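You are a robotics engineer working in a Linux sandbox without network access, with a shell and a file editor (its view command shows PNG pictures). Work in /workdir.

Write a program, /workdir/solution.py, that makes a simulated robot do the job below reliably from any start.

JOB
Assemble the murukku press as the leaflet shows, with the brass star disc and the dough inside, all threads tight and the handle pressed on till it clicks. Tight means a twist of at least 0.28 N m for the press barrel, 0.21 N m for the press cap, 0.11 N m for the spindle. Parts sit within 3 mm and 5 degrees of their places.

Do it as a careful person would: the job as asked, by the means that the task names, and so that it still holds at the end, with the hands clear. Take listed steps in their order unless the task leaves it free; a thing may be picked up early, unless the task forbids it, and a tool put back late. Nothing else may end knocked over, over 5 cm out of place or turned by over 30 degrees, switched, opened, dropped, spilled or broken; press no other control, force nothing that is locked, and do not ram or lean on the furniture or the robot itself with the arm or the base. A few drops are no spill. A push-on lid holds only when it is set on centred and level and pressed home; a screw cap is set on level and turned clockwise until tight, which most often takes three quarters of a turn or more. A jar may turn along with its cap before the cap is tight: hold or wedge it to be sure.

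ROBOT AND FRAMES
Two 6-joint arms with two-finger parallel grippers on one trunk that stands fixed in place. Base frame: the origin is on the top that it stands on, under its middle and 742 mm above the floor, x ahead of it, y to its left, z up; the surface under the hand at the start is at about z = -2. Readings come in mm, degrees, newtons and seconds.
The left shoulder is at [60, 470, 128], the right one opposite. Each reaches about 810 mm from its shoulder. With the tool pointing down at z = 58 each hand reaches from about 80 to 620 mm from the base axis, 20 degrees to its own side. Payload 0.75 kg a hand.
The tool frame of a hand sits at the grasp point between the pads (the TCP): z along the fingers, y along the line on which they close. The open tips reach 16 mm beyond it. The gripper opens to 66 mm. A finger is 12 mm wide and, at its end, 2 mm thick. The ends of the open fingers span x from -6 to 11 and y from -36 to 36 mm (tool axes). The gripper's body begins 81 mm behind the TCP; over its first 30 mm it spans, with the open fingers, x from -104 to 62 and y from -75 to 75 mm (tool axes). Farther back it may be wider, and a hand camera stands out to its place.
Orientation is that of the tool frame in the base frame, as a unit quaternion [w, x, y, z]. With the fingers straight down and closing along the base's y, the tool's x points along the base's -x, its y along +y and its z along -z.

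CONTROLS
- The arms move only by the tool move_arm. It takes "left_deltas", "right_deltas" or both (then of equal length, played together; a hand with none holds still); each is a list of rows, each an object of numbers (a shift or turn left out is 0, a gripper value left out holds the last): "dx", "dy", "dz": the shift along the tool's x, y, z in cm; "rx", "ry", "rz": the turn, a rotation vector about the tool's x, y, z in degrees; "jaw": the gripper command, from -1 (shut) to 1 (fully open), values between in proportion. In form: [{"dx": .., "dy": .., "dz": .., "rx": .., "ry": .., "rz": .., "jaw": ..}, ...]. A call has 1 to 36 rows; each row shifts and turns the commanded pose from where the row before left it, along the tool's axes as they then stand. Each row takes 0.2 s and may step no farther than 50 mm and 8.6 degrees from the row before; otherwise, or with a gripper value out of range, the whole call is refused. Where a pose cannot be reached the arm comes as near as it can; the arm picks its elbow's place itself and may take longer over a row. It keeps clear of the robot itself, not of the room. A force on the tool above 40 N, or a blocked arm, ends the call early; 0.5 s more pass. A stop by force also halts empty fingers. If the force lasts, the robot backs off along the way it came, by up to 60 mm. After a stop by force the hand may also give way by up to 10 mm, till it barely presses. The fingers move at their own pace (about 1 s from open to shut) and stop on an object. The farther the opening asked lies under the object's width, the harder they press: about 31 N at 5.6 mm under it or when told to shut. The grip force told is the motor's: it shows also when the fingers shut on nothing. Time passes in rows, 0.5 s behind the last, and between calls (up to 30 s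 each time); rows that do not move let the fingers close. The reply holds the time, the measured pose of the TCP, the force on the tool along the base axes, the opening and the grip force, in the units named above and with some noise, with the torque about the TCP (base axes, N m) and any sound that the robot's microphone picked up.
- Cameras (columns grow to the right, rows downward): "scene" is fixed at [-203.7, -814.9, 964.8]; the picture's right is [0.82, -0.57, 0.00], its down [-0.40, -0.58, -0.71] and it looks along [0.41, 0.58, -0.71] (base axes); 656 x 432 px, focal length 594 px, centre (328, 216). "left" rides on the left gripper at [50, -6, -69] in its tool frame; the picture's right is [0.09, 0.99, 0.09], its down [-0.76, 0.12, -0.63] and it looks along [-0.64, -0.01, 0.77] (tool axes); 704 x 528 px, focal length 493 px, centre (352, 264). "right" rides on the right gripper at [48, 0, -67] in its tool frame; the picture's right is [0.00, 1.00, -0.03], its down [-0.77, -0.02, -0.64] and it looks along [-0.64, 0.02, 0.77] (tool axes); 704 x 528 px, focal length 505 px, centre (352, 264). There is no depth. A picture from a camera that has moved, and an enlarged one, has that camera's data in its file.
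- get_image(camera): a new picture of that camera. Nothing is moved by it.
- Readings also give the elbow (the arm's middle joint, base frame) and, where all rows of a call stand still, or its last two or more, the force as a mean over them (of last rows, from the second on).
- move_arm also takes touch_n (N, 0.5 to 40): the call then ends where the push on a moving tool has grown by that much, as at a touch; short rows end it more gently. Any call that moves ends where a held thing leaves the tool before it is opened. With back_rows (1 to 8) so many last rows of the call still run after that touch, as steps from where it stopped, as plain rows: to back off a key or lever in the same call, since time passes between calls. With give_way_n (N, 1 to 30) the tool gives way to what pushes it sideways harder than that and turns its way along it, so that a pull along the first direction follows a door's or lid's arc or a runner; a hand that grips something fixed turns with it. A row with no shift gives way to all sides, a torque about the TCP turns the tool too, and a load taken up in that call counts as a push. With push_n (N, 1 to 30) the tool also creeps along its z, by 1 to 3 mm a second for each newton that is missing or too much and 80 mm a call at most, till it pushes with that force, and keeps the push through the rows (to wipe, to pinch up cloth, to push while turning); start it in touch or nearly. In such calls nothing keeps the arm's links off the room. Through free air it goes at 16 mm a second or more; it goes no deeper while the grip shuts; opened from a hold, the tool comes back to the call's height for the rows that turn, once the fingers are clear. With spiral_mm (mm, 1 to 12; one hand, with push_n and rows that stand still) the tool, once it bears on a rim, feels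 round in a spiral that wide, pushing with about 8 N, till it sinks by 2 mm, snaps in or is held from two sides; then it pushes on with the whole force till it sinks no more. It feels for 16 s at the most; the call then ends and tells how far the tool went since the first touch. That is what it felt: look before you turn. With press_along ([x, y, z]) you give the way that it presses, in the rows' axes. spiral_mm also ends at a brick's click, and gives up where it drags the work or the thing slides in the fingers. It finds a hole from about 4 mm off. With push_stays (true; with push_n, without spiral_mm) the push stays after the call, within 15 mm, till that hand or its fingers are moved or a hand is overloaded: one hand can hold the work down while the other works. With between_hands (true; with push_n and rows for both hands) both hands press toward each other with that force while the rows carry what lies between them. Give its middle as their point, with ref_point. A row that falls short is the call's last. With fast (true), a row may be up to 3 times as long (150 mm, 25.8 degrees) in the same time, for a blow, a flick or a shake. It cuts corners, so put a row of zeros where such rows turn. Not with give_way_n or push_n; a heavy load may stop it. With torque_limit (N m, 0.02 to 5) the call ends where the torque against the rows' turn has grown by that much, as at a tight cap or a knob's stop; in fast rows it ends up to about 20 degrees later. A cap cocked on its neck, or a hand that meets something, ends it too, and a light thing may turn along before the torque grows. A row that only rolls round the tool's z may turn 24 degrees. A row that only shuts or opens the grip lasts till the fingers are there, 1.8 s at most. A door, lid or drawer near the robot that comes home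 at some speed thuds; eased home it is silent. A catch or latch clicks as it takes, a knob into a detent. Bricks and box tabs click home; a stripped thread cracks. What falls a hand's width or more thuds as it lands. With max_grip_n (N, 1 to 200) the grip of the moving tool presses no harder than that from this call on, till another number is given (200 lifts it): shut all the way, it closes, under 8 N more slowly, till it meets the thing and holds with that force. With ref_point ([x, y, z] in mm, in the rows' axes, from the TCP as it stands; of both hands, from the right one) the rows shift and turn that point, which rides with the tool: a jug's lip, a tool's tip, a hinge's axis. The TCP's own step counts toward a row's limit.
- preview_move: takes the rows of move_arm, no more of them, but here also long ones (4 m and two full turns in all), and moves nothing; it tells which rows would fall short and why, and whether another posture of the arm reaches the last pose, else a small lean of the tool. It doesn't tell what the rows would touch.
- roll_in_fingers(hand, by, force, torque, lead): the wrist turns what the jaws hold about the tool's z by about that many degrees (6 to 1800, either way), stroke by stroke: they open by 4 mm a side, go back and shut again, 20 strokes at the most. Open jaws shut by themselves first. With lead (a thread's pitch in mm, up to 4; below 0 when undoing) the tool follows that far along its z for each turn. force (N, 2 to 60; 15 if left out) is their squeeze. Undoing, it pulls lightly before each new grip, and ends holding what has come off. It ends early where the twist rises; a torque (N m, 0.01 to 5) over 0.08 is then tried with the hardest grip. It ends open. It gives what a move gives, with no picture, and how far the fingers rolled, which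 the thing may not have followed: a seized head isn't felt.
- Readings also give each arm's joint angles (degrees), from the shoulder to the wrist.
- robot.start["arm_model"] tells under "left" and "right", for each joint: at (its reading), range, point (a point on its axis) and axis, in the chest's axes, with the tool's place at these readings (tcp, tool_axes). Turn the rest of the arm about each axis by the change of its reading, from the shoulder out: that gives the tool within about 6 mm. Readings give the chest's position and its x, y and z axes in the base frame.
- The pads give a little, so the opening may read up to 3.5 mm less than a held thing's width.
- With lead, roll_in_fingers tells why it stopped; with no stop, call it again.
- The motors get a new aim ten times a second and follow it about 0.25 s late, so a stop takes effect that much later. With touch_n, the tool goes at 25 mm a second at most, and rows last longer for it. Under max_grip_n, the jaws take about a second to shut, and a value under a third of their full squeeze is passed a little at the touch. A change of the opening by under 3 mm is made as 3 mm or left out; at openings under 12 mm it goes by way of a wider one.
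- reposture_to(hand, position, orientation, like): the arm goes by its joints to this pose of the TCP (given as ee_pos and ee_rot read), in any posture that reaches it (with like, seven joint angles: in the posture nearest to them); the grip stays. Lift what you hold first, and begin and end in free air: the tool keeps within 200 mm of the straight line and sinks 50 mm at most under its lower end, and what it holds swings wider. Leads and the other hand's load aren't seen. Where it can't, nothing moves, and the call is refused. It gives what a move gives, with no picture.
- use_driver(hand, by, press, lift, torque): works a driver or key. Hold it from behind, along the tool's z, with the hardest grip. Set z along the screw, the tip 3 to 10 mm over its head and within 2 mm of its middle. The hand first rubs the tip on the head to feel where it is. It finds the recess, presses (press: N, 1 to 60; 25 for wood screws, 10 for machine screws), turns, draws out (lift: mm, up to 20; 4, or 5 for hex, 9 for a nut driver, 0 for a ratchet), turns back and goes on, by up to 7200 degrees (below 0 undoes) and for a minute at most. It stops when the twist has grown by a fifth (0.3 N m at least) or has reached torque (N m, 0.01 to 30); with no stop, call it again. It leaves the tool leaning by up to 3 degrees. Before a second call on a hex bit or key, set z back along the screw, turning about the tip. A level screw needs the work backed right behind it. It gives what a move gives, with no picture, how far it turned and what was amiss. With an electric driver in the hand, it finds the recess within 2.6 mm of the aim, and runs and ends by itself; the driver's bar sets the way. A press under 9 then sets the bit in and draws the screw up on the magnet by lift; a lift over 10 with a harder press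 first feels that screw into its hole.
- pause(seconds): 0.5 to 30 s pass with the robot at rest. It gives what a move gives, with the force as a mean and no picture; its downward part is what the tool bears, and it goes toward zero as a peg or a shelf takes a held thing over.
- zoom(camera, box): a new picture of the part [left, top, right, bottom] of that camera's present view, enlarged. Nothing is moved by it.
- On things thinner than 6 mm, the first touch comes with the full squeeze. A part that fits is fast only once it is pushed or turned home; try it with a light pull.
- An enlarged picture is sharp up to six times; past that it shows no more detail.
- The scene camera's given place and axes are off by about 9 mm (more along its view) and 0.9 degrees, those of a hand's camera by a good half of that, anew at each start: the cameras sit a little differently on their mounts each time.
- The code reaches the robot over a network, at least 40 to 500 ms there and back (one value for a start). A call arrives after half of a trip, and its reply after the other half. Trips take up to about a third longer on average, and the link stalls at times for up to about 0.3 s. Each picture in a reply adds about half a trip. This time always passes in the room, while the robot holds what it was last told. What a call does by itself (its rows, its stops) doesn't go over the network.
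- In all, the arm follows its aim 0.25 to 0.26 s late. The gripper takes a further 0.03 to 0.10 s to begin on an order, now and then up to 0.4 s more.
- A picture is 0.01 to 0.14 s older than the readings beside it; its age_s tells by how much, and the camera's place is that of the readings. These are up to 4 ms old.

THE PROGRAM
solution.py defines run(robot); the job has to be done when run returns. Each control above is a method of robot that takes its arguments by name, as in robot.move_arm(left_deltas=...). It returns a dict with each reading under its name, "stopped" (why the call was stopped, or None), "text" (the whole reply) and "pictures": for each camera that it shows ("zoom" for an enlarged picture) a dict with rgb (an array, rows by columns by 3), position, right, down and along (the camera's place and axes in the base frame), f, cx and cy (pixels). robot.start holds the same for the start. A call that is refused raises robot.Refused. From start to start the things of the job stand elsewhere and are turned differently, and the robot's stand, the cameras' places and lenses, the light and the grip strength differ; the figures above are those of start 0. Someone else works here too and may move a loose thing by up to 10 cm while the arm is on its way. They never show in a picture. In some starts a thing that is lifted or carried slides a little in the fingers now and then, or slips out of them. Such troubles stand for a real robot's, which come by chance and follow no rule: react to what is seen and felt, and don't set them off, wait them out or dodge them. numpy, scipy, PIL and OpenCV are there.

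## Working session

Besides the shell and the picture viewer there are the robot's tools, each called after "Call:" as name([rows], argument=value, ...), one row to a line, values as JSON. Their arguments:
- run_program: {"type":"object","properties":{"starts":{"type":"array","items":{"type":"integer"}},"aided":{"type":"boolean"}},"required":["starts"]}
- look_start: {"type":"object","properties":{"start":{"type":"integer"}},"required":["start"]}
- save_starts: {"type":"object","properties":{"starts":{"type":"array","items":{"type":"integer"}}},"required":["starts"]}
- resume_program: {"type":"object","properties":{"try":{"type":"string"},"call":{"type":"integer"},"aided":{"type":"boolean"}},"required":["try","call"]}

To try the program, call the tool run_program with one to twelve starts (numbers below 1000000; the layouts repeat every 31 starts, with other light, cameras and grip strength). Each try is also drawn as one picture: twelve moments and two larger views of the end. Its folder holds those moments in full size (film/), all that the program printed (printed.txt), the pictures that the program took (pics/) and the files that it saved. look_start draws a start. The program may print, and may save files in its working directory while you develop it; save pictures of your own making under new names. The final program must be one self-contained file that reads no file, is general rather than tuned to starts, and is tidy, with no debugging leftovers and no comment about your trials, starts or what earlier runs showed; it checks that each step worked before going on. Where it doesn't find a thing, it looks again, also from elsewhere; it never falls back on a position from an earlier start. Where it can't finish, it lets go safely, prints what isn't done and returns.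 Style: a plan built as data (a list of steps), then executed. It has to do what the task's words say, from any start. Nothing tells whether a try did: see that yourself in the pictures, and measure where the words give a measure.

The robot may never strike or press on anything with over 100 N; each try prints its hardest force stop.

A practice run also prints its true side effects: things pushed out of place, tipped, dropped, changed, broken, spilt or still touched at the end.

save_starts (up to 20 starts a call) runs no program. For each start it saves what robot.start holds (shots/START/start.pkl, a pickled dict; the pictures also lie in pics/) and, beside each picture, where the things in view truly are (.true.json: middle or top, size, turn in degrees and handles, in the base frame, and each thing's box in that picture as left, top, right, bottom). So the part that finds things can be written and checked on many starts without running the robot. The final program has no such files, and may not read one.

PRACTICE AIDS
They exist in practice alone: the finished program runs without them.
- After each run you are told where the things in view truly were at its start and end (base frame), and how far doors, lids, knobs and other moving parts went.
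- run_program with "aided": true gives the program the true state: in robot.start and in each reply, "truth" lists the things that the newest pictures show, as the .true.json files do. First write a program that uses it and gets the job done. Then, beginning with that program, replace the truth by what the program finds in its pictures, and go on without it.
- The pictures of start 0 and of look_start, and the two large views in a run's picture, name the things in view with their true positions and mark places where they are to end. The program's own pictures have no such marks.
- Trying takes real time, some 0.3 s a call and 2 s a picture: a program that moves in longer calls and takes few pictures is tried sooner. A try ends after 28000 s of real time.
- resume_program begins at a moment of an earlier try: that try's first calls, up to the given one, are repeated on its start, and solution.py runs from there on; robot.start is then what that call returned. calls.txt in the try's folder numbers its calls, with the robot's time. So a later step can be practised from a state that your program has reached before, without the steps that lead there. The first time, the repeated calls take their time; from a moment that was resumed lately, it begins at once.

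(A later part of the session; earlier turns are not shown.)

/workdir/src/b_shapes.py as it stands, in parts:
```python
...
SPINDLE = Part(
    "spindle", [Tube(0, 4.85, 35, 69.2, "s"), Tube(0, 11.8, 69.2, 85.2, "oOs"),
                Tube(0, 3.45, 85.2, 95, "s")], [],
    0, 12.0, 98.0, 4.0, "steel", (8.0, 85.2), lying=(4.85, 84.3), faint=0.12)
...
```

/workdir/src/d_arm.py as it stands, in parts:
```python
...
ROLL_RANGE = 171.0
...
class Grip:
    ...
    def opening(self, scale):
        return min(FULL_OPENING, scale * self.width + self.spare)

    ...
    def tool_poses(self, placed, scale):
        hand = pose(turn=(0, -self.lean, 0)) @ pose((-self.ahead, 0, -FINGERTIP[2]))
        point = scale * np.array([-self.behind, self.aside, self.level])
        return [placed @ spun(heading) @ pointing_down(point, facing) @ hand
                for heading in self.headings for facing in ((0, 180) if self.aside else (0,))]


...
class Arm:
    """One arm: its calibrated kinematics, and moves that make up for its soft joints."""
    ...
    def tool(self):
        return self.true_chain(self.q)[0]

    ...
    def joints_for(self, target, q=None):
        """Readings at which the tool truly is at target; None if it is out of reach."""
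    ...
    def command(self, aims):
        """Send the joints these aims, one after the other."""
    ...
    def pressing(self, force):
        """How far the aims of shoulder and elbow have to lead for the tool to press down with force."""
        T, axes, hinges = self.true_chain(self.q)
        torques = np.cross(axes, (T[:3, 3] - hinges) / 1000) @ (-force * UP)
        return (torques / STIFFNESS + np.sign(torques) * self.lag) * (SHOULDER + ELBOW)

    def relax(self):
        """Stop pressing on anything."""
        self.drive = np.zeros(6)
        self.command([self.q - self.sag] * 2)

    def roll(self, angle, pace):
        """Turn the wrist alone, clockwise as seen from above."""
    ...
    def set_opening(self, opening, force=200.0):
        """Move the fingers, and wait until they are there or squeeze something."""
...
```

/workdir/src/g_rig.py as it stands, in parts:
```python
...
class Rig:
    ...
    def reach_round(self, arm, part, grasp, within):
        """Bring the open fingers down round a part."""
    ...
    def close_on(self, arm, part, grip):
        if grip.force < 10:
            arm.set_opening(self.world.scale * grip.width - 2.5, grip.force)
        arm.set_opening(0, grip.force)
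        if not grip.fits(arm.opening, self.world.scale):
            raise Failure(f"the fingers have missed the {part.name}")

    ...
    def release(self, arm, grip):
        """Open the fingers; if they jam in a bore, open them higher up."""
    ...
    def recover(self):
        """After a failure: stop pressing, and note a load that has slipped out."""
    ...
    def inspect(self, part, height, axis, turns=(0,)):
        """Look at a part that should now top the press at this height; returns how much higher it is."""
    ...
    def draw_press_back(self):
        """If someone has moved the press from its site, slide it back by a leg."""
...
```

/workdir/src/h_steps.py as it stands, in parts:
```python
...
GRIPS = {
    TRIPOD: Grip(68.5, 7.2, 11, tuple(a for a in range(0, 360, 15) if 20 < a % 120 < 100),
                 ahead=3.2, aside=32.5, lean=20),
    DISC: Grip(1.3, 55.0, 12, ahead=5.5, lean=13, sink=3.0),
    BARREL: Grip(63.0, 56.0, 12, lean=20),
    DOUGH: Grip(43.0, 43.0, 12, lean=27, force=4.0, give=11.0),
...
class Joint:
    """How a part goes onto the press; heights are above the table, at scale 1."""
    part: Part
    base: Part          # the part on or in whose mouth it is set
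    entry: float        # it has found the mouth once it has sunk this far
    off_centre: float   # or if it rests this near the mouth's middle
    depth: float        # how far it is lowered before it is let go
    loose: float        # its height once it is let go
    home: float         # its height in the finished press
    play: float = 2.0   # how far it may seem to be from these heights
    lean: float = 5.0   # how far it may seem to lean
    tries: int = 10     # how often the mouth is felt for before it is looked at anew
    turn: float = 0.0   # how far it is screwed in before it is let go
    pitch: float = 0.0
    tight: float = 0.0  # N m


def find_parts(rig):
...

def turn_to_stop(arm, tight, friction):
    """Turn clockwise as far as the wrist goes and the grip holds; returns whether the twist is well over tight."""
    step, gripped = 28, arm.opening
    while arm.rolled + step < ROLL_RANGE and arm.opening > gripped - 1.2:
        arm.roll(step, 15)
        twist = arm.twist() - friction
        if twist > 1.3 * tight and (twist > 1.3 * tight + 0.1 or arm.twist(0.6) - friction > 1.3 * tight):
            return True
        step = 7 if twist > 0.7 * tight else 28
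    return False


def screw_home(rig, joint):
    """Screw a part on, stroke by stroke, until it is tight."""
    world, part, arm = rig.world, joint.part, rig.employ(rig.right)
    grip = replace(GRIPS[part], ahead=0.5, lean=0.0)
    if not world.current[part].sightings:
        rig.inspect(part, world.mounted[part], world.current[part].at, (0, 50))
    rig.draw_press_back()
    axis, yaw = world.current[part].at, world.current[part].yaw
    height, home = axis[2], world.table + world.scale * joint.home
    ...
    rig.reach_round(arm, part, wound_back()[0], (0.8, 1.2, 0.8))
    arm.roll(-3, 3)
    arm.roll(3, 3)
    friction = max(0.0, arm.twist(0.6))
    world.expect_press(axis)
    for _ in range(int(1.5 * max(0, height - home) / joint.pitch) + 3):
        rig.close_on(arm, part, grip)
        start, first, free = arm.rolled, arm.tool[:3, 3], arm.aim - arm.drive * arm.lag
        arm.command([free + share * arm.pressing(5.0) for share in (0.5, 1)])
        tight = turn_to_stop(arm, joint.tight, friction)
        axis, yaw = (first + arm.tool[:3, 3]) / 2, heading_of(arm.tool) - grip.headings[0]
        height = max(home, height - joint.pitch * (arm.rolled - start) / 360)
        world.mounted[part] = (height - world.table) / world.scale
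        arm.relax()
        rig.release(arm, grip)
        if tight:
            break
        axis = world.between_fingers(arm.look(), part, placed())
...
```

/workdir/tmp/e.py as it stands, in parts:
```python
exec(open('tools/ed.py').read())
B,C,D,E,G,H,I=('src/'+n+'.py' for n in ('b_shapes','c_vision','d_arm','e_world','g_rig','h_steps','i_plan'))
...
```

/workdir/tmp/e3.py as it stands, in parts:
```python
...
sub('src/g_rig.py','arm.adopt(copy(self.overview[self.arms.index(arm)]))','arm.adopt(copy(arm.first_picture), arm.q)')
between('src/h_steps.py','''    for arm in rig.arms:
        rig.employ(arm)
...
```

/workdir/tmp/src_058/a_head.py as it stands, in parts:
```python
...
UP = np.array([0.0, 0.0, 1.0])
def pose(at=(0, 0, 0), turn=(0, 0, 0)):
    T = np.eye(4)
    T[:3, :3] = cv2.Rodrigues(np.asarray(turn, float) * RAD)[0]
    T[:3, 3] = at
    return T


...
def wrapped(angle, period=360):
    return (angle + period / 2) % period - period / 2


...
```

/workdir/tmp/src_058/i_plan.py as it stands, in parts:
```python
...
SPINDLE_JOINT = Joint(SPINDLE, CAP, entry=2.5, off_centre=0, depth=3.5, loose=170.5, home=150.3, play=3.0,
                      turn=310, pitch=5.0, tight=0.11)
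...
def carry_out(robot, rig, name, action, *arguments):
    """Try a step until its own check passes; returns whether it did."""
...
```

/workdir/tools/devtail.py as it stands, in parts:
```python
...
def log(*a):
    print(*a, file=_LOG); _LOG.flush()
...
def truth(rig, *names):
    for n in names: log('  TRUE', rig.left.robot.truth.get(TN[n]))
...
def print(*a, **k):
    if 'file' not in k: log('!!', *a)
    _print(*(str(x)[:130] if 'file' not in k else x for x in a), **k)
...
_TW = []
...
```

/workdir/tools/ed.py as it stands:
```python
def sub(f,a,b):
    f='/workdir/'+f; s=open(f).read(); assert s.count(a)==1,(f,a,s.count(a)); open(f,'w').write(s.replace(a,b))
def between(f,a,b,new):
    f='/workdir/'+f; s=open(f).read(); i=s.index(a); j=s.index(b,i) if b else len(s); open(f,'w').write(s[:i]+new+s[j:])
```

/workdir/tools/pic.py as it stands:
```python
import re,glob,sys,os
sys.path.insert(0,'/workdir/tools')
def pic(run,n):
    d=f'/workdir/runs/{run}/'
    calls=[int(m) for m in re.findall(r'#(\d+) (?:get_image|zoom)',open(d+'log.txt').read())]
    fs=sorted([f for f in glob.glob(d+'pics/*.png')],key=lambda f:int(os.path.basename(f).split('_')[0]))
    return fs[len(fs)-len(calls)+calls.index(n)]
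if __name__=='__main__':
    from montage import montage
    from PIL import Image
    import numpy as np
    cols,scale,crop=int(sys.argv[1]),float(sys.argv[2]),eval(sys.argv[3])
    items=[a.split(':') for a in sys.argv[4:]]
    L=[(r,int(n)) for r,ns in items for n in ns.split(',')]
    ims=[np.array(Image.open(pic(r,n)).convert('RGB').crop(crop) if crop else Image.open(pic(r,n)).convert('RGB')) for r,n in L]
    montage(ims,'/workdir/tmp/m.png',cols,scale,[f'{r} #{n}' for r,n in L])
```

```bash
cd /workdir && for r in runs/062_* runs/057_* runs/051_*; do echo -n "$(basename $r) "; awk '/===== 10/,/===== 11/' $r/log.txt | grep "STROKE" | tail -1 | cut -c1-170; done
```

```text
062_start84   STROKE True -162..61 [144.64 -90.5  254.05] [-0.87 -0.43 -4.4 ] 24.4 .04 .02 .04 .01 -.01 .04 .02 .31
062_start85   STROKE True -162..60 [153.03 -85.64 240.04] [-0.28  0.31 -3.56] 23.6 .07 .07 .03 .05 .07 .05 .04 .39
062_start86   STROKE True -160..7 [162.02 -83.05 232.88] [ 0.12 -0.16 -2.55] 23.2 .03 .07 .04 .04 .07 .20 m.18
062_start87   STROKE True -158..-97 [158.73 -85.84 227.33] [-0.93  0.31 -1.84] 22.7 .04 .21 m.15 .30
062_start88   STROKE True -157..-130 [160.95 -82.71 218.04] [ 1.77 -0.3  -2.38] 21.1 .31 m.24
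062_start89   STROKE True -161..6 [151.64 -80.48 245.97] [ 0.36  0.73 -2.51] 24.3 .02 .03 .07 .04 -.02 .31
062_start90   STROKE True -161..117 [150.22 -97.05 259.96] [ 0.39  0.24 -4.71] 24.8 -.01 .01 .03 .04 .02 .07 .07 .07 .09 .28 m.31
062_start91   STROKE True -160..-106 [143.42 -87.51 250.41] [-0.4   0.42 -2.  ] 24.6 .03 .37
062_start92   STROKE True -153..125 [143.54 -79.33 255.49] [-0.28  0.25 -4.63] 24.6 .02 .05 .04 .01 .00 .06 .03 -.02 .07 .29
062_start93   STROKE True -152..-125 [151.83 -69.89 212.5 ] [ 1.45 -0.67 -0.77] 21.0 m.05 .26 m.24
062_start94   STROKE True -160..-22 [148.3  -88.31 251.59] [ 0.07  0.47 -2.57] 24.6 .05 .05 .03 .05 .35
062_start95   STROKE True -164..142 [161.1  -94.29 230.12] [ 1.2   0.32 -4.61] 22.7 .03 .05 .05 .07 .08 .05 .08 .01 .04 .07 .36
057_start53   STROKE True -159..7 [143.16 -90.75 253.2 ] [ 0.4   1.15 -2.98] 24.4 .05 .03 .05 .01 .08 .39
057_start57   STROKE True -162..33 [170.51 -81.59 219.84] [-0.44 -0.56 -3.73] 21.1 .05 .06 .04 .09 .04 .02 .27 m.24
057_start60   STROKE True -158..78 [146.83 -88.27 250.94] [-1.26 -0.31 -4.63] 24.6 .09 .04 .04 .06 .09 .07 .04 .08 .06 .36
057_start61 057_start63   STROKE True -160..-21 [144.74 -90.92 252.2 ] [ 0.3  -0.18 -2.76] 24.4 .06 .07 .07 .04 .26 m.26
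057_start64   STROKE True -159..147 [156.9  -84.58 231.07] [-0.21 -0.19 -4.61] 22.6 .02 .04 .05 .05 .07 .08 .06 .05 .03 .11 .30
057_start65   STROKE True -160..-126 [164.39 -87.9  227.01] [-0.4   0.34 -2.91] 22.0 .25 m.12 .32
057_start66   STROKE True -151..-13 [146.75 -77.95 254.96] [ 0.04  0.15 -2.73] 24.8 .02 .04 .04 .06 .42
057_start67   STROKE True -160..-20 [153.56 -84.16 245.96] [-0.08 -0.24 -1.96] 24.0 .02 .06 .06 .03 .23 m.25
057_start68   STROKE True -160..-76 [146.58 -74.26 236.73] [ 0.21  0.19 -1.74] 23.7 .06 .03 .23 m.28
057_start69   STROKE True -156..-18 [151.49 -82.44 243.08] [ 0.22  0.3  -2.33] 23.8 -.03 .02 .04 -.01 .41
057_start70   STROKE True -165..-110 [163.54 -85.79 224.1 ] [-1.3   0.52 -1.1 ] 22.1 .06 .26 m.28
051_start39   STROKE True -152..-125 [165.84 -76.99 223.76] [-1.26  0.58 -0.7 ] 22.0 .28 m.28
051_start40   STROKE True -161..118 [158.36 -94.13 223.15] [ 0.3   0.02 -4.73] 22.0 .02 .11 .06 .03 .05 .03 .06 .04 .04 .30 m.23
051_start41   STROKE True -153..-127 [157.96 -85.45 223.31] [-0.48  0.14 -1.57] 21.8 .29
051_start42   STROKE True -155..-129 [152.02 -94.06 250.91] [-0.5   0.2  -1.86] 25.4 .34
051_start43   STROKE True -164..-131 [137.69 -74.76 250.75] [-2.23 -0.22 -4.11] 25.1 .19 m.10 .37
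051_start44 051_start45   STROKE True -162..-129 [162.81 -88.25 245.41] [-0.87 -0.38 -1.65] 23.8 .21 m.16 .36
051_start46   STROKE True -161..-78 [171.46 -84.03 218.36] [-0.03 -0.23 -1.86] 21.6 .06 .04 .23 m.19
051_start47   STROKE True -158..43 [153.43 -86.72 246.06] [ 0.2   0.54 -3.59] 23.9 .04 .05 .06 .05 .10 .07 .02 .45
051_start48 051_start49   STROKE True -151..-41 [162.7  -83.9  225.63] [ 0.16 -0.54 -2.19] 22.0 .02 .06 .05 .22 m.24
051_start50   STROKE True -153..-92 [157.6  -87.85 216.12] [-2.42  1.15 -1.68] 21.5 -.00 .28 m.17 .33
```

```bash
cd /workdir && for k in 4 8; do for r in runs/062_* runs/057_start5[37]; do awk "/===== $k /,/===== $((k+1)) /" $r/log.txt | grep "STROKE" | sed "s/^/$(basename $r | cut -c10-)/" | sed 's/STROKE//; s/\[[^]]*\]//' | tail -2 | cut -c1-150; done; echo; done; grep -n "def between_fingers" -A14 src/e_world.py; grep -h BETWEEN runs/062_*/log.txt runs/057_*/log.txt runs/051_*/log.txt | sed 's/\[[^]]*\]//' | awk '{print $2, $4}' | sort | awk '{a[$1]=a[$1]" "$2; n[$1]++} END{for(k in a) print k, n[k], substr(a[k],1,120)}'
```

```text
84   False -156..151  [ 0.31 -0.12 -3.07] 58.7 .07 .01 .03 .04 .08 .08 .05 .06 .00 .10 .08
84   True -164..64  [-1.32 -0.62 -3.21] 58.1 .07 .02 .06 .10 .04 .08 .09 .27 .73
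85   False -155..152  [ 1.03 -0.99 -2.34] 56.2 .08 .04 .00 .04 .01 .04 .09 .06 .11 .06 .08
85   True -163..-109  [-0.02 -0.41 -3.28] 56.6 .21 .68
86   False -156..151  [ 0.2  -0.56 -2.6 ] 56.0 .08 .04 .05 .07 .08 .03 .09 .12 .03 .06 .09
86   True -164..127  [ 0.69 -0.77 -2.89] 55.4 .06 .08 .07 .11 .11 .10 .08 .11 .06 .32 .38 .64
87   False -155..153  [ 0.4  -1.92 -2.09] 53.6 .13 .08 .05 .07 .12 .09 .09 .14 .03 .10 .10
87   True -163..-26  [-0.63 -1.27 -1.49] 54.0 .05 .07 .13 .14 .75
88   False -160..148  [ 0.02 -1.01 -2.49] 50.6 .11 .14 .07 .08 .04 .06 .10 .08 .17 .04 .07
88   True -152..-98  [-0.42 -0.4  -2.28] 50.6 .13 .49 m.55
89   False -156..152  [-0.03  0.48 -1.67] 57.6 .08 .12 .12 .09 .06 .10 .09 .11 .07 .06 .06
89   True -163..-138  [-0.3  -0.21 -0.92] 57.8 .67
90   False -153..155  [ 2.44 -1.79 -2.67] 59.5 .10 .08 .06 .06 .08 .09 .08 .05 .05 .11 .08
90   True -160..-50  [ 0.76  0.63 -1.66] 58.8 .10 .12 .06 .52
91   False -155..153  [ 0.55 -0.57 -2.23] 59.1 .10 .06 .07 .08 .05 .09 .08 .02 .08 .10 .07
91   True -162..-74  [-0.01  1.22 -1.84] 58.3 .08 .07 .28 .62
92   False -162..145  [-0.48  0.18 -2.35] 58.5 .03 .06 .07 .05 .08 .08 .06 .10 .07 .00 .02
92   True -155..-130  [ 0.48 -0.28 -3.23] 59.1 .56
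93   False -157..150  [ 0.73 -1.34 -2.06] 50.8 .02 .02 .06 .02 .03 .08 .07 .06 .02 .08 .07
93   True -165..141  [-0.59 -1.3  -4.41] 51.1 .02 .04 .03 .06 .12 .11 .07 .04 .08 .08 .56 m.50
94   False -153..154  [ 0.    0.06 -2.3 ] 58.2 .05 .04 .06 .08 .06 .09 .09 .07 .05 .09 .09
94   True -162..-52  [-0.02  0.15 -1.48] 58.3 .10 .06 .11 .58
95   False -156..151  [ 1.42 -0.71 -1.43] 54.4 .05 .09 .08 .05 .08 .07 .10 .06 .05 .03 .06
95   True -163..2  [-0.08 -0.   -1.38] 53.9 .12 .07 .03 .08 .09 .69
53   False -158..148  [ 1.56 -1.07 -2.37] 58.9 .09 .06 .09 .06 .06 .08 .11 .11 .05 .07 .08
53   True -151..70  [ 0.19 -0.53 -3.1 ] 58.6 .09 .08 .02 .06 .03 .07 .10 .59
57   False -164..143  [ 0.42 -0.77 -2.71] 50.7 .09 .08 .16 .10 .11 .14 .07 .08 .08 .11 .10
57   True -157..-103  [-0.02 -0.72 -1.4 ] 50.7 .09 .39 m.41

84   False -134..145  [ 2.11 -1.3  -1.78] 28.7 .06 .05 .11 .07 .08 .10 .05 .07 .08 .09
84   True -155..109  [ 2.81 -1.1  -1.99] 28.7 .06 .10 .07 .10 .03 .03 .04 .08 .18 .28 .43
85   False -150..158  [ 0.22  0.05 -2.01] 27.7 .06 .04 .07 .03 .08 .04 .03 .05 .05 .07 .06
85   True -142..-87  [ 0.19 -0.25 -0.33] 27.7 -.02 .33 m.35
86   False -130..149  [-0.35 -0.02 -1.53] 27.3 .06 .07 .06 .08 .10 .10 .10 .06 .09 .09
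86   True -150..-124  [ 0.03  0.   -0.18] 27.3 .36 m.34
87   False -133..146  [ 0.37 -0.41 -1.65] 26.6 .09 .01 .06 .06 .07 .07 .06 .06 .10 .06
87   True -153..-16  [ 0.23  0.2  -1.18] 26.6 .13 .06 .11 .08 .44
88   False -153..154  [ 0.26 -0.14 -1.87] 25.0 .07 .06 .06 .13 .08 .08 .08 .08 .08 .10 .06
88   True -146..-49  [-0.19  0.07 -0.72] 25.0 .08 .06 .20 .28 .39 m.38
89   False -133..146  [ 0.38 -0.1  -1.96] 28.7 .08 .09 .10 .03 .07 .04 .10 .07 .06 .12
89   True -154..-100  [ 0.2  -0.35 -0.37] 28.7 .08 .31 m.34
90   False -134..145  [-0.58  0.09 -1.9 ] 29.4 .08 .08 .04 .06 .09 .08 .11 .05 .08 .06
90   True -155..-94  [-0.61  0.92 -0.51] 29.0 .08 .26 .34 m.32
91   False -132..147  [-0.32  0.1  -2.11] 28.9 .05 .06 .05 .08 .08 .06 .03 .09 .12 .10
91   True -153..-42  [-0.05 -0.2  -0.79] 28.9 .06 .06 .09 .28 m.30
92   False -154..153  [ 0.05  0.12 -2.08] 28.8 .03 .10 .04 .07 .07 .08 .05 .04 .10 .05 .07
92   True -147..-92  [ 0.02 -0.51 -0.14] 28.8 .05 .39 m.39
93   False -133..146  [-0.64  0.37 -1.72] 24.8 .09 .08 .06 .10 .11 .11 .10 .10 .05 .07
93   True -154..-120  [ 0.05  0.03 -0.24] 24.8 .37 m.33 .43 m.40
94   False -133..146  [ 0.46 -0.19 -1.89] 29.0 .08 .05 .09 .08 .07 .06 .02 .07 .06 .07
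94   True -154..-1  [-0.46 -0.96 -1.23] 29.0 .09 .07 .11 .07 .19 .31 m.28 .35 m.37
95   False -134..145  [ 0.05  0.02 -1.87] 26.6 .07 .06 .06 .06 .08 .11 .08 .04 .09 .08
95   True -156..39  [ 0.51  0.46 -1.69] 26.6 .05 .09 .06 .04 .08 .03 .43
53   False -135..144  [-0.27  0.13 -1.68] 28.8 .07 .08 .05 .08 .08 .07 .06 .08 .05 .03
53   True -155..102  [ 1.77 -0.03 -1.82] 28.8 .05 .06 .08 .06 .10 .09 .10 .00 .27 .36 m.33
57   False -154..153  [ 0.4   0.14 -1.8 ] 25.2 .16 .08 .13 .05 .10 .10 .10 .09 .07 .11 .08
57   True -147..-64  [ 0.1  -0.55 -0.62] 25.2 .10 .07 .39 m.35

160:    def between_fingers(self, picture, part, guess):
161-        """Where an upright part stands between the open fingers, within a few mm of guess."""
162-        fit = fit_part(picture, part, guess, self.scale, (3, 3, 1.5, 0.05, 0.05, 5))
163-        return (fit.pose if fit and fit.quality > 0.7 else guess)[:3, 3]
164-
165-    def misses(self, picture, part):
166-        """Whether the picture shows the part's place without the part."""
167-        fit = fit_outline(picture, lambda eye: part.outline(eye, True), self.current[part].pose, self.scale,
168-                          (2, 2, 2, 1, 1, 1), (12, 8, 5, 3.5), self.hider(picture, part))
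169-        return fit is not None and len(fit.points) > 30 and fit.quality < 0.45
170-
171-    def observe(self, picture, wanted, within=np.inf):
172-        """Find the wanted parts anywhere, and known ones within a distance near their places; returns those seen."""
173-        sightings = {}
174-        for part in PARTS:
spindle 125  0.04 0.19 0.72 0.73 0.75 0.75 0.75 0.76 0.76 0.76 0.77 0.77 0.77 0.77 0.78 0.78 0.78 0.78 0.78 0.78 0.78 0.78 0.78 0.79
barrel 133  0.39 0.87 0.89 0.90 0.90 0.91 0.91 0.92 0.92 0.92 0.92 0.92 0.92 0.93 0.93 0.93 0.93 0.93 0.93 0.93 0.94 0.94 0.94 0.94
cap 109  0.83 0.86 0.86 0.86 0.86 0.87 0.88 0.88 0.88 0.88 0.88 0.88 0.88 0.88 0.88 0.88 0.89 0.89 0.89 0.89 0.89 0.89 0.89 0.89
```

```bash
cd /workdir && grep -n "SPINDLE\b" -B1 -A4 src/b_shapes.py | head -60; grep -n "^TRIPOD\|^CAP\|^HANDLE\|^BARREL" -A4 src/b_shapes.py | head -50; awk '/===== 10/,/===== 11/' runs/062_start88/log.txt | grep "MOVED\|STROKE" | cut -c1-130 | tail -22
```

```text
201-    60, 32.0, 27.1, 4.0, "brass", (24.0, 11.5))
202:SPINDLE = Part(
203-    "spindle", [Tube(0, 4.85, 35, 69.2, "s"), Tube(0, 11.8, 69.2, 85.2, "oOs"),
204-                Tube(0, 3.45, 85.2, 95, "s")], [],
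205-    0, 12.0, 98.0, 4.0, "steel", (8.0, 85.2), lying=(4.85, 84.3), faint=0.12)
206-HANDLE = Part(
--
209-    180, 56.0, 18.0, 4.0, "brass", (6.0, 17.5))
210:PARTS = (TRIPOD, DISC, BARREL, DOUGH, PISTON, CAP, SPINDLE, HANDLE)
211-AS_HELD = {     # what shows of these parts from close by, in the fingers
212:    SPINDLE: replace(SPINDLE, round_solids=[Tube(0, 4.85, 0, 35, "os"), *SPINDLE.round_solids]),
213-    HANDLE: replace(HANDLE, round_solids=[Tube(0, 10.8, 0, 17.5, "O", 1.7)], period=0),
214-}
215-
216-FINGERTIP = np.array([3.2, 0.0, 16.0])      # middle of the fingers' ends, tool frame
178:TRIPOD = Part(
179-    "tripod", [Tube(28.9, 36.0, 60.7, 76.5, "oOI"), Tube(20.95, 28.9, 60.7, 65.4, "iI")],
180-    [solid for leg in LEGS for solid in (
181-        Tube(0, FOOT_RADIUS, 0, 7.1, "O", 0.6, FOOT_CIRCLE * toward(leg)),
182-        Rod(39.7 * toward(leg) + 62.2 * UP, 54.8 * toward(leg) + 55.6 * UP, 4.75),
--
189:BARREL = Part(
190-    "barrel", [Tube(24.8, 27.95, 0, 85.2, "oOIs")], [],
191-    0, 28.0, 85.2, 4.0, "brass", (26.3, 85.2), lying=(28.0, 90))
192-DOUGH = Part(
193-    "dough", [Tube(0, 21.5, 0, 55, "oOs", 4.8), Tube(0, 18.5, 55, 58.0, "O")], [],
--
198:CAP = Part(
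199-    "cap", [Tube(0, 31.7, 0, 11.5, "oO", 0.7), Tube(5.25, 13.0, 11.5, 27.1, "I")],
200-    [Prism(6, 16.1, 11.5, 27.1, 30)],
201-    60, 32.0, 27.1, 4.0, "brass", (24.0, 11.5))
202-SPINDLE = Part(
--
206:HANDLE = Part(
207-    "handle", [Tube(0, 10.7, 0, 16.9, "O")],
208-    [Block((33.1 * end, 0, 8.65), (22.7, 7.7, 8.65), 4.3) for end in (1, -1)],
209-    180, 56.0, 18.0, 4.0, "brass", (6.0, 17.5))
210-PARTS = (TRIPOD, DISC, BARREL, DOUGH, PISTON, CAP, SPINDLE, HANDLE)
  MOVED spindle [170.0, -78.0, 183.0] [165.0, -81.0, 180.0] 0
  MOVED piston [166.0, -81.0, 124.0] [166.0, -84.0, 126.0] 1
  MOVED spindle [165.0, -81.0, 180.0] [166.0, -84.0, 182.0] 1
  MOVED piston [166.0, -83.0, 124.0] [165.0, -87.0, 125.0] 2
  MOVED press barrel [165.0, -82.0, 101.0] [165.0, -85.0, 102.0] 2
  MOVED press cap [165.0, -83.0, 147.0] [165.0, -87.0, 148.0] 2
  MOVED spindle [165.0, -84.0, 180.0] [165.0, -88.0, 181.0] 2
  MOVED dough roll [166.0, -81.0, 89.0] [167.0, -78.0, 87.0] 0
  MOVED piston [165.0, -85.0, 126.0] [166.0, -82.0, 124.0] 0
  MOVED press barrel [165.0, -84.0, 102.0] [166.0, -81.0, 101.0] 0
  MOVED press cap [165.0, -85.0, 148.0] [166.0, -81.0, 147.0] 0
  MOVED spindle [165.0, -86.0, 182.0] [166.0, -81.0, 180.0] 0
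  MOVED press tripod [149.0, -90.0, 33.0] [147.0, -87.0, 33.0] 0
  MOVED dough roll [167.0, -81.0, 87.0] [164.0, -81.0, 87.0] 0
  MOVED piston [165.0, -85.0, 123.0] [162.0, -84.0, 125.0] 0
  MOVED press tripod [145.0, -86.0, 33.0] [147.0, -82.0, 33.0] 0
  MOVED dough roll [163.0, -81.0, 87.0] [166.0, -80.0, 88.0] 0
  MOVED press barrel [161.0, -83.0, 101.0] [164.0, -82.0, 101.0] 0
  MOVED press cap [161.0, -83.0, 147.0] [164.0, -82.0, 148.0] 0
  STROKE False -156..-37 [161.1 -81.6 215.6] [ -2.97  -0.1  -11.82] 18.9 m.09 .27 m.09 .30 m.21 .31 m.07 .26 m.05 .14 .18 .10 .07
  MOVED piston [165.0, -84.0, 126.0] [166.0, -85.0, 123.0] 0
  STROKE True -157..-130 [160.95 -82.71 218.04] [ 1.77 -0.3  -2.38] 21.1 .31 m.24
```

```bash
cd /workdir && python tools/pic.py 3 0.6 None 062_start88:568,578,619,586,588,631
```

```text
(no output)
```

View /workdir/tmp/m.png

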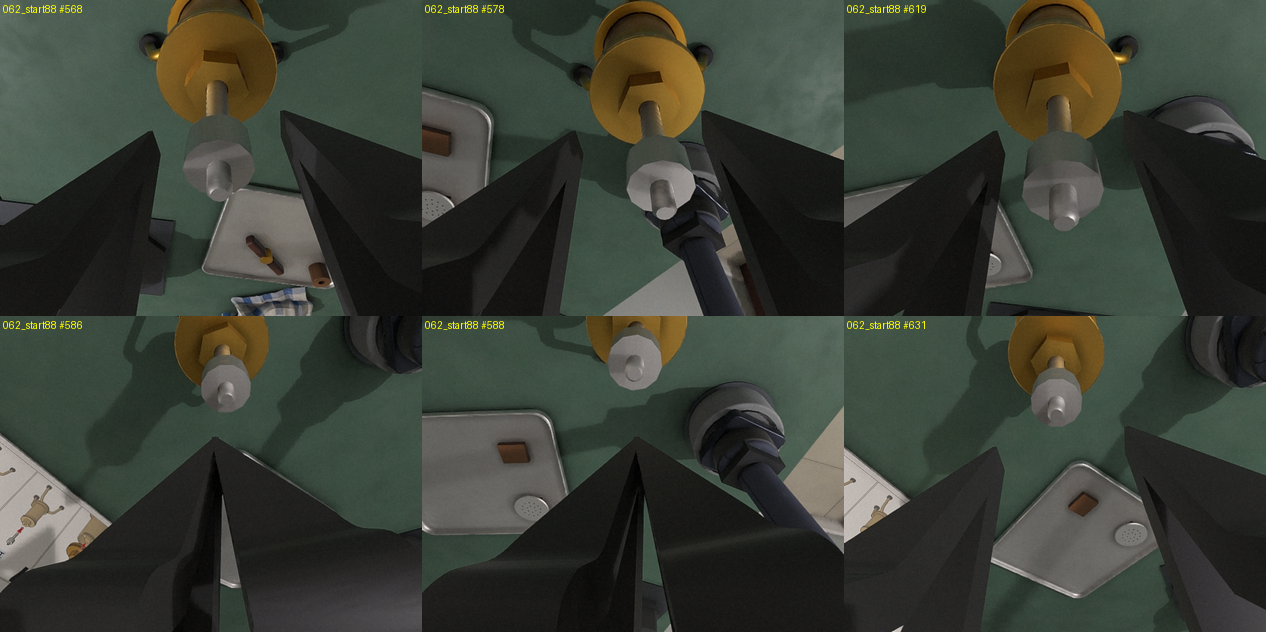

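```bash
cd /workdir && cp -r src tmp/src_062 && cat > tmp/e1.py <<'EOF'
exec(open('tools/ed.py').read())
f='src/h_steps.py'
between(f,'def turn_to_stop(','def screw_home(','''def turn_to_stop(arm, joint, friction):
    """Turn clockwise while the wrist can and the hand follows the thread; returns whether it is well over tight."""
    step, gripped, expected, enough = 28, arm.opening, arm.tool[:3, 3], friction + 1.3 * joint.tight
    peaks = 0
    while arm.rolled + step < ROLL_RANGE and arm.opening > gripped - 1.2:
        arm.roll(step, 15)
        expected = expected - joint.pitch * step / 360 * UP
        twist = arm.twist()
        peaks += twist > enough
        if twist > enough and (peaks > 1 or twist > enough + 0.1 or arm.twist(0.6) > enough):
            return True
        if np.linalg.norm(arm.tool[:3, 3] - expected) > 3:
            break
        step = 7 if twist > friction + 0.7 * joint.tight else 28
    return False


''')
sub(f,'turn_to_stop(arm, joint.tight, friction)','turn_to_stop(arm, joint, friction)')
sub(f,'arm.pressing(5.0)','arm.pressing(joint.press)')
sub(f,'''    tight: float = 0.0  # N m
''','''    tight: float = 0.0  # N m
    press: float = 5.0  # the force that keeps the tripod from turning along
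''')
EOF
cat tools/ed.py; python tmp/e1.py; grep -n "def turn_to_stop" -A22 src/h_steps.py; cat dev/drop.py | head -30; cat tools/build.py
```

```text
def sub(f,a,b):
    f='/workdir/'+f; s=open(f).read(); assert s.count(a)==1,(f,a,s.count(a)); open(f,'w').write(s.replace(a,b))
def between(f,a,b,new):
    f='/workdir/'+f; s=open(f).read(); i=s.index(a); j=s.index(b,i) if b else len(s); open(f,'w').write(s[:i]+new+s[j:])
182:def turn_to_stop(arm, joint, friction):
183-    """Turn clockwise while the wrist can and the hand follows the thread; returns whether it is well over tight."""
184-    step, gripped, expected, enough = 28, arm.opening, arm.tool[:3, 3], friction + 1.3 * joint.tight
185-    peaks = 0
186-    while arm.rolled + step < ROLL_RANGE and arm.opening > gripped - 1.2:
187-        arm.roll(step, 15)
188-        expected = expected - joint.pitch * step / 360 * UP
189-        twist = arm.twist()
190-        peaks += twist > enough
191-        if twist > enough and (peaks > 1 or twist > enough + 0.1 or arm.twist(0.6) > enough):
192-            return True
193-        if np.linalg.norm(arm.tool[:3, 3] - expected) > 3:
194-            break
195-        step = 7 if twist > friction + 0.7 * joint.tight else 28
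196-    return False
197-
198-
199-def screw_home(rig, joint):
200-    """Screw a part on, stroke by stroke, until it is tight."""
201-    world, part, arm = rig.world, joint.part, rig.employ(rig.right)
202-    grip = replace(GRIPS[part], ahead=0.5, lean=0.0)
203-    if not world.current[part].sightings:
204-        rig.inspect(part, world.mounted[part], world.current[part].at, (0, 50))

import random as _rd
_offer = offer
_DROPPED = set()
def offer(rig, arm, joint):
    part = joint.part
    if part in (BARREL, DOUGH, SPINDLE) and part not in _DROPPED:
        _DROPPED.add(part); _rd.seed(int(1e5 * rig.world.scale) + len(_DROPPED))
        at = arm.tool[:3, 3]; share = _rd.uniform(0.0, 0.5)
        T = pose((rig.site - at) * (share, share, 0)) @ arm.tool
        if part is SPINDLE: T = raised(T, 20)
        rig.travel(arm, T)
        T = nudged(arm.tool @ pose(FINGERTIP), np.r_[0, 0, 8, _rd.choice((-1, -1, 0.7)) * 36 * toward(heading_of(T) - 90 + _rd.uniform(-60, 60))]) @ pose(-FINGERTIP)
        arm.move(T)
        log('SABOTAGE', part.name, share, arm.tool[:3, 3])
        arm.set_opening(66); arm.robot.pause(seconds=1); arm.set_opening(0)
        raise Stopped('sabotage')
    return _offer(rig, arm, joint)
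import sys,glob
# build.py final | build.py dev [ck=GLOB] [stop=N] [script=FILE]
src=''.join(open(f).read() for f in sorted(glob.glob('/workdir/src/[a-j]_*.py')))
if sys.argv[1]=='final': out=src.rstrip()+'\n'
else:
    o=dict(a.split('=') for a in sys.argv[2:])
    import os,re
    ck={}
    for g in (o['ck'].split(',') if 'ck' in o else []):
        f=glob.glob('/workdir/runs/'+g)[0]; n=int(re.search(r'ck_(\d+)',f)[1])
        ck[[float(l.split()[1]) for l in open(os.path.dirname(f)+'/calls.txt') if l.split()[0]==str(n)][0]]=f
    out=src+f'\nRESUME={ck!r}\nSTOP={o.get("stop",99)}\n'+open('/workdir/tools/devtail.py').read()+(open(o['script']).read() if 'script' in o else '')
    print(ck)
compile(out,'solution.py','exec');open('/workdir/solution.py','w').write(out)
```

```bash
cd /workdir && cat > dev/tight.py <<'EOF'

import random as _rd
_tw2 = Arm.twist
def _t2(self, seconds=0.0):
    r = _tw2(self, seconds); T = self.robot.truth
    g = lambda n, k: T.get(n, {}).get(k)
    log('    TW %.2f' % r, 'roll %.0f' % self.rolled, self.tool[:3, 3], 'o', self.opening, 'yaw cap', g('press cap', 'yaw'), 'spindle', g('spindle', 'yaw'), g('spindle', 'centre'), g('spindle', 'tilt'))
    return r
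Arm.twist = _t2
def unscrew(rig, angle):
    world, part, arm = rig.world, SPINDLE, rig.right
    grip = replace(GRIPS[part], ahead=0.5, lean=0.0)
    rig.draw_press_back()
    grasps = grip.tool_poses(pose(world.current[part].at), world.scale)
    turns = [(T, arm.handedness * q[5]) for T in grasps if (q := arm.joints_for(T)) is not None]
    T = min(turns, key=lambda o: abs(o[1] - angle / 2))[0]
    arm.set_opening(grip.opening(world.scale))
    rig.reach_round(arm, part, T, (0.8, 1.2, 0.8))
    rig.close_on(arm, part, grip)
    free = arm.aim - arm.drive * arm.lag
    arm.command([free + share * arm.pressing(12.0) for share in (0.5, 1)])
    arm.roll(-25, 15); arm.twist(); arm.relax(); arm.roll(25 - angle, 15); arm.twist()
    arm.relax(); rig.release(arm, grip); _TW.clear()
    rig.inspect(part, SPINDLE_JOINT.home + angle / 72, arm.tool[:3, 3])
def script(rig):
    _rd.seed(int(1e5 * rig.world.scale))
    for k, force in enumerate([12] + [5, 12, 18] * 3):
        if k:
            try: unscrew(rig, _rd.uniform(60, 280))
            except Failure as e: log('!! unscrew', e); rig.recover()
        y = rig.left.robot.truth['press cap']
        log('===== FORCE', force)
        carry_out(rig.left.robot, rig, 'screw', screw_home, replace(SPINDLE_JOINT, press=force))
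        z = rig.left.robot.truth['press cap']
        print('RESULT', force, 'turned', wrapped(z['yaw'] - y['yaw']), 'moved', np.subtract(z['centre'], y['centre']))
EOF
python tools/build.py dev ck='062_start88/ck_*_s9*,062_start93/ck_*_s9*,062_start87/ck_*_s9*' script=dev/tight.py
```

```text
{754.9: '/workdir/runs/062_start88/ck_0467_s9.pkl', 909.2: '/workdir/runs/062_start93/ck_0485_s9.pkl', 874.9: '/workdir/runs/062_start87/ck_0481_s9.pkl'}
```

Call:
resume_program(try="062_start88", call=467, aided=true)

```text
start 88: the program ran to its end; ended at 1487 s after 483 calls; force stops 0; side effects: none; picture: runs/063_start88/film.png
truly, at the start (base frame, mm): press tripod middle [281.0, -96.0, 33.0], turned 74.0 degrees; star disc middle [235.0, 158.0, 11.0], turned -66.0 degrees; dough roll middle [313.0, 301.0, 28.0], turned -179.0 degrees; piston middle [288.0, -303.0, 12.0], turned -118.0 degrees; press barrel middle [333.0, 226.0, 41.0], turned 61.0 degrees; press cap middle [394.0, -353.0, 14.0], turned -121.0 degrees; spindle middle [412.0, -410.0, 47.0], turned 20.0 degrees; wooden handle middle [317.0, -407.0, 10.0], turned 135.0 degrees; disc tray middle [274.0, 232.0, 4.0], turned -62.0 degrees; noodle disc middle [189.0, 243.0, 11.0], turned -62.0 degrees; spindle tray middle [348.0, -379.0, 13.0], turned -93.0 degrees; murukku press leaflet middle [575.0, -32.0, 130.0], turned -82.0 degrees
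truly, at the end (base frame, mm): press tripod middle [182.0, -95.0, 33.0], turned 179.0 degrees; press barrel middle [182.0, -79.0, 101.0], turned -122.0 degrees; press cap middle [182.0, -79.0, 146.0], turned -91.0 degrees; spindle middle [182.0, -79.0, 180.0], turned -80.0 degrees; wooden handle middle [317.0, -407.0, 10.0], turned 135.0 degrees; disc tray middle [275.0, 233.0, 4.0], turned -62.0 degrees; noodle disc middle [190.0, 245.0, 11.0], turned -62.0 degrees; murukku press leaflet middle [575.0, -32.0, 130.0], turned -82.0 degrees; spindle tray middle [348.0, -379.0, 13.0], turned -93.0 degrees
RESULT 12 turned 0.0 moved [1. 0. 0.]
RESULT 5 turned -24.0 moved [-4. -2.  0.]
RESULT 12 turned -9.0 moved [-1.  1.  0.]
RESULT 18 turned -12.0 moved [ 0. -2.  0.]
RESULT 5 turned -15.0 moved [-5. 12.  0.]
RESULT 12 turned -10.0 moved [-1. -3.  0.]
RESULT 18 turned -1.0 moved [ 0. -4.  0.]
RESULT 5 turned -19.0 moved [1. 2. 0.]
RESULT 12 turned -3.0 moved [-1. -3.  0.]
RESULT 18 turned -6.0 moved [-2. -3.  0.]
```

Call:
resume_program(try="062_start93", call=485, aided=true)

```text
start 93: the program ran to its end; ended at 2081 s after 735 calls; force stops 1, the hardest at 46 N; side effects: none; picture: runs/064_start93/film.png
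truly, at the start (base frame, mm): press tripod middle [327.0, -34.0, 33.0], turned -82.0 degrees; star disc middle [309.0, 179.0, 12.0], turned -117.0 degrees; dough roll middle [423.0, 260.0, 29.0], turned 95.0 degrees; piston middle [220.0, -301.0, 13.0], turned 76.0 degrees; press barrel middle [435.0, 182.0, 41.0], turned 63.0 degrees; press cap middle [393.0, -322.0, 14.0], turned 6.0 degrees; spindle middle [354.0, -408.0, 47.0], turned 29.0 degrees; wooden handle middle [257.0, -385.0, 10.0], turned 164.0 degrees; disc tray middle [380.0, 222.0, 4.0], turned -97.0 degrees; noodle disc middle [316.0, 280.0, 12.0], turned -97.0 degrees; murukku press leaflet middle [626.0, -109.0, 130.0], turned -94.0 degrees; spindle tray middle [303.0, -367.0, 13.0], turned -97.0 degrees
truly, at the end (base frame, mm): press tripod middle [183.0, -104.0, 33.0], turned -162.0 degrees; star disc middle [178.0, -90.0, 60.0], turned 169.0 degrees; dough roll middle [177.0, -88.0, 87.0], turned 11.0 degrees; press barrel middle [177.0, -88.0, 101.0], turned 162.0 degrees; press cap middle [177.0, -88.0, 147.0], turned -112.0 degrees; spindle middle [177.0, -88.0, 180.0], turned 104.0 degrees; wooden handle middle [257.0, -385.0, 10.0], turned 164.0 degrees; noodle disc middle [319.0, 282.0, 12.0], turned -97.0 degrees; disc tray middle [382.0, 223.0, 4.0], turned -97.0 degrees; spindle tray middle [303.0, -367.0, 13.0], turned -97.0 degrees
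screw: the spindle is not screwed home
screw: the spindle is not screwed home
RESULT 12 turned -10.0 moved [4. 1. 1.]
RESULT 5 turned -14.0 moved [-5. -8.  1.]
screw: the spindle has been moved
RESULT 12 turned -2.0 moved [ 1.  3. -1.]
screw: the spindle has been moved
RESULT 18 turned -1.0 moved [ 3. -2.  0.]
RESULT 5 turned -5.0 moved [1. 0. 0.]
screw: the spindle is not screwed home
RESULT 12 turned -8.0 moved [6. 0. 0.]
screw: the spindle is not screwed home
screw: the spindle is not screwed home
RESULT 18 turned -4.0 moved [ 1. -7.  0.]
RESULT 5 turned -15.0 moved [23.  0. -4.]
RESULT 12 turned -1.0 moved [ 0. -7.  1.]
RESULT 18 turned -2.0 moved [ 0. -2.  0.]
```

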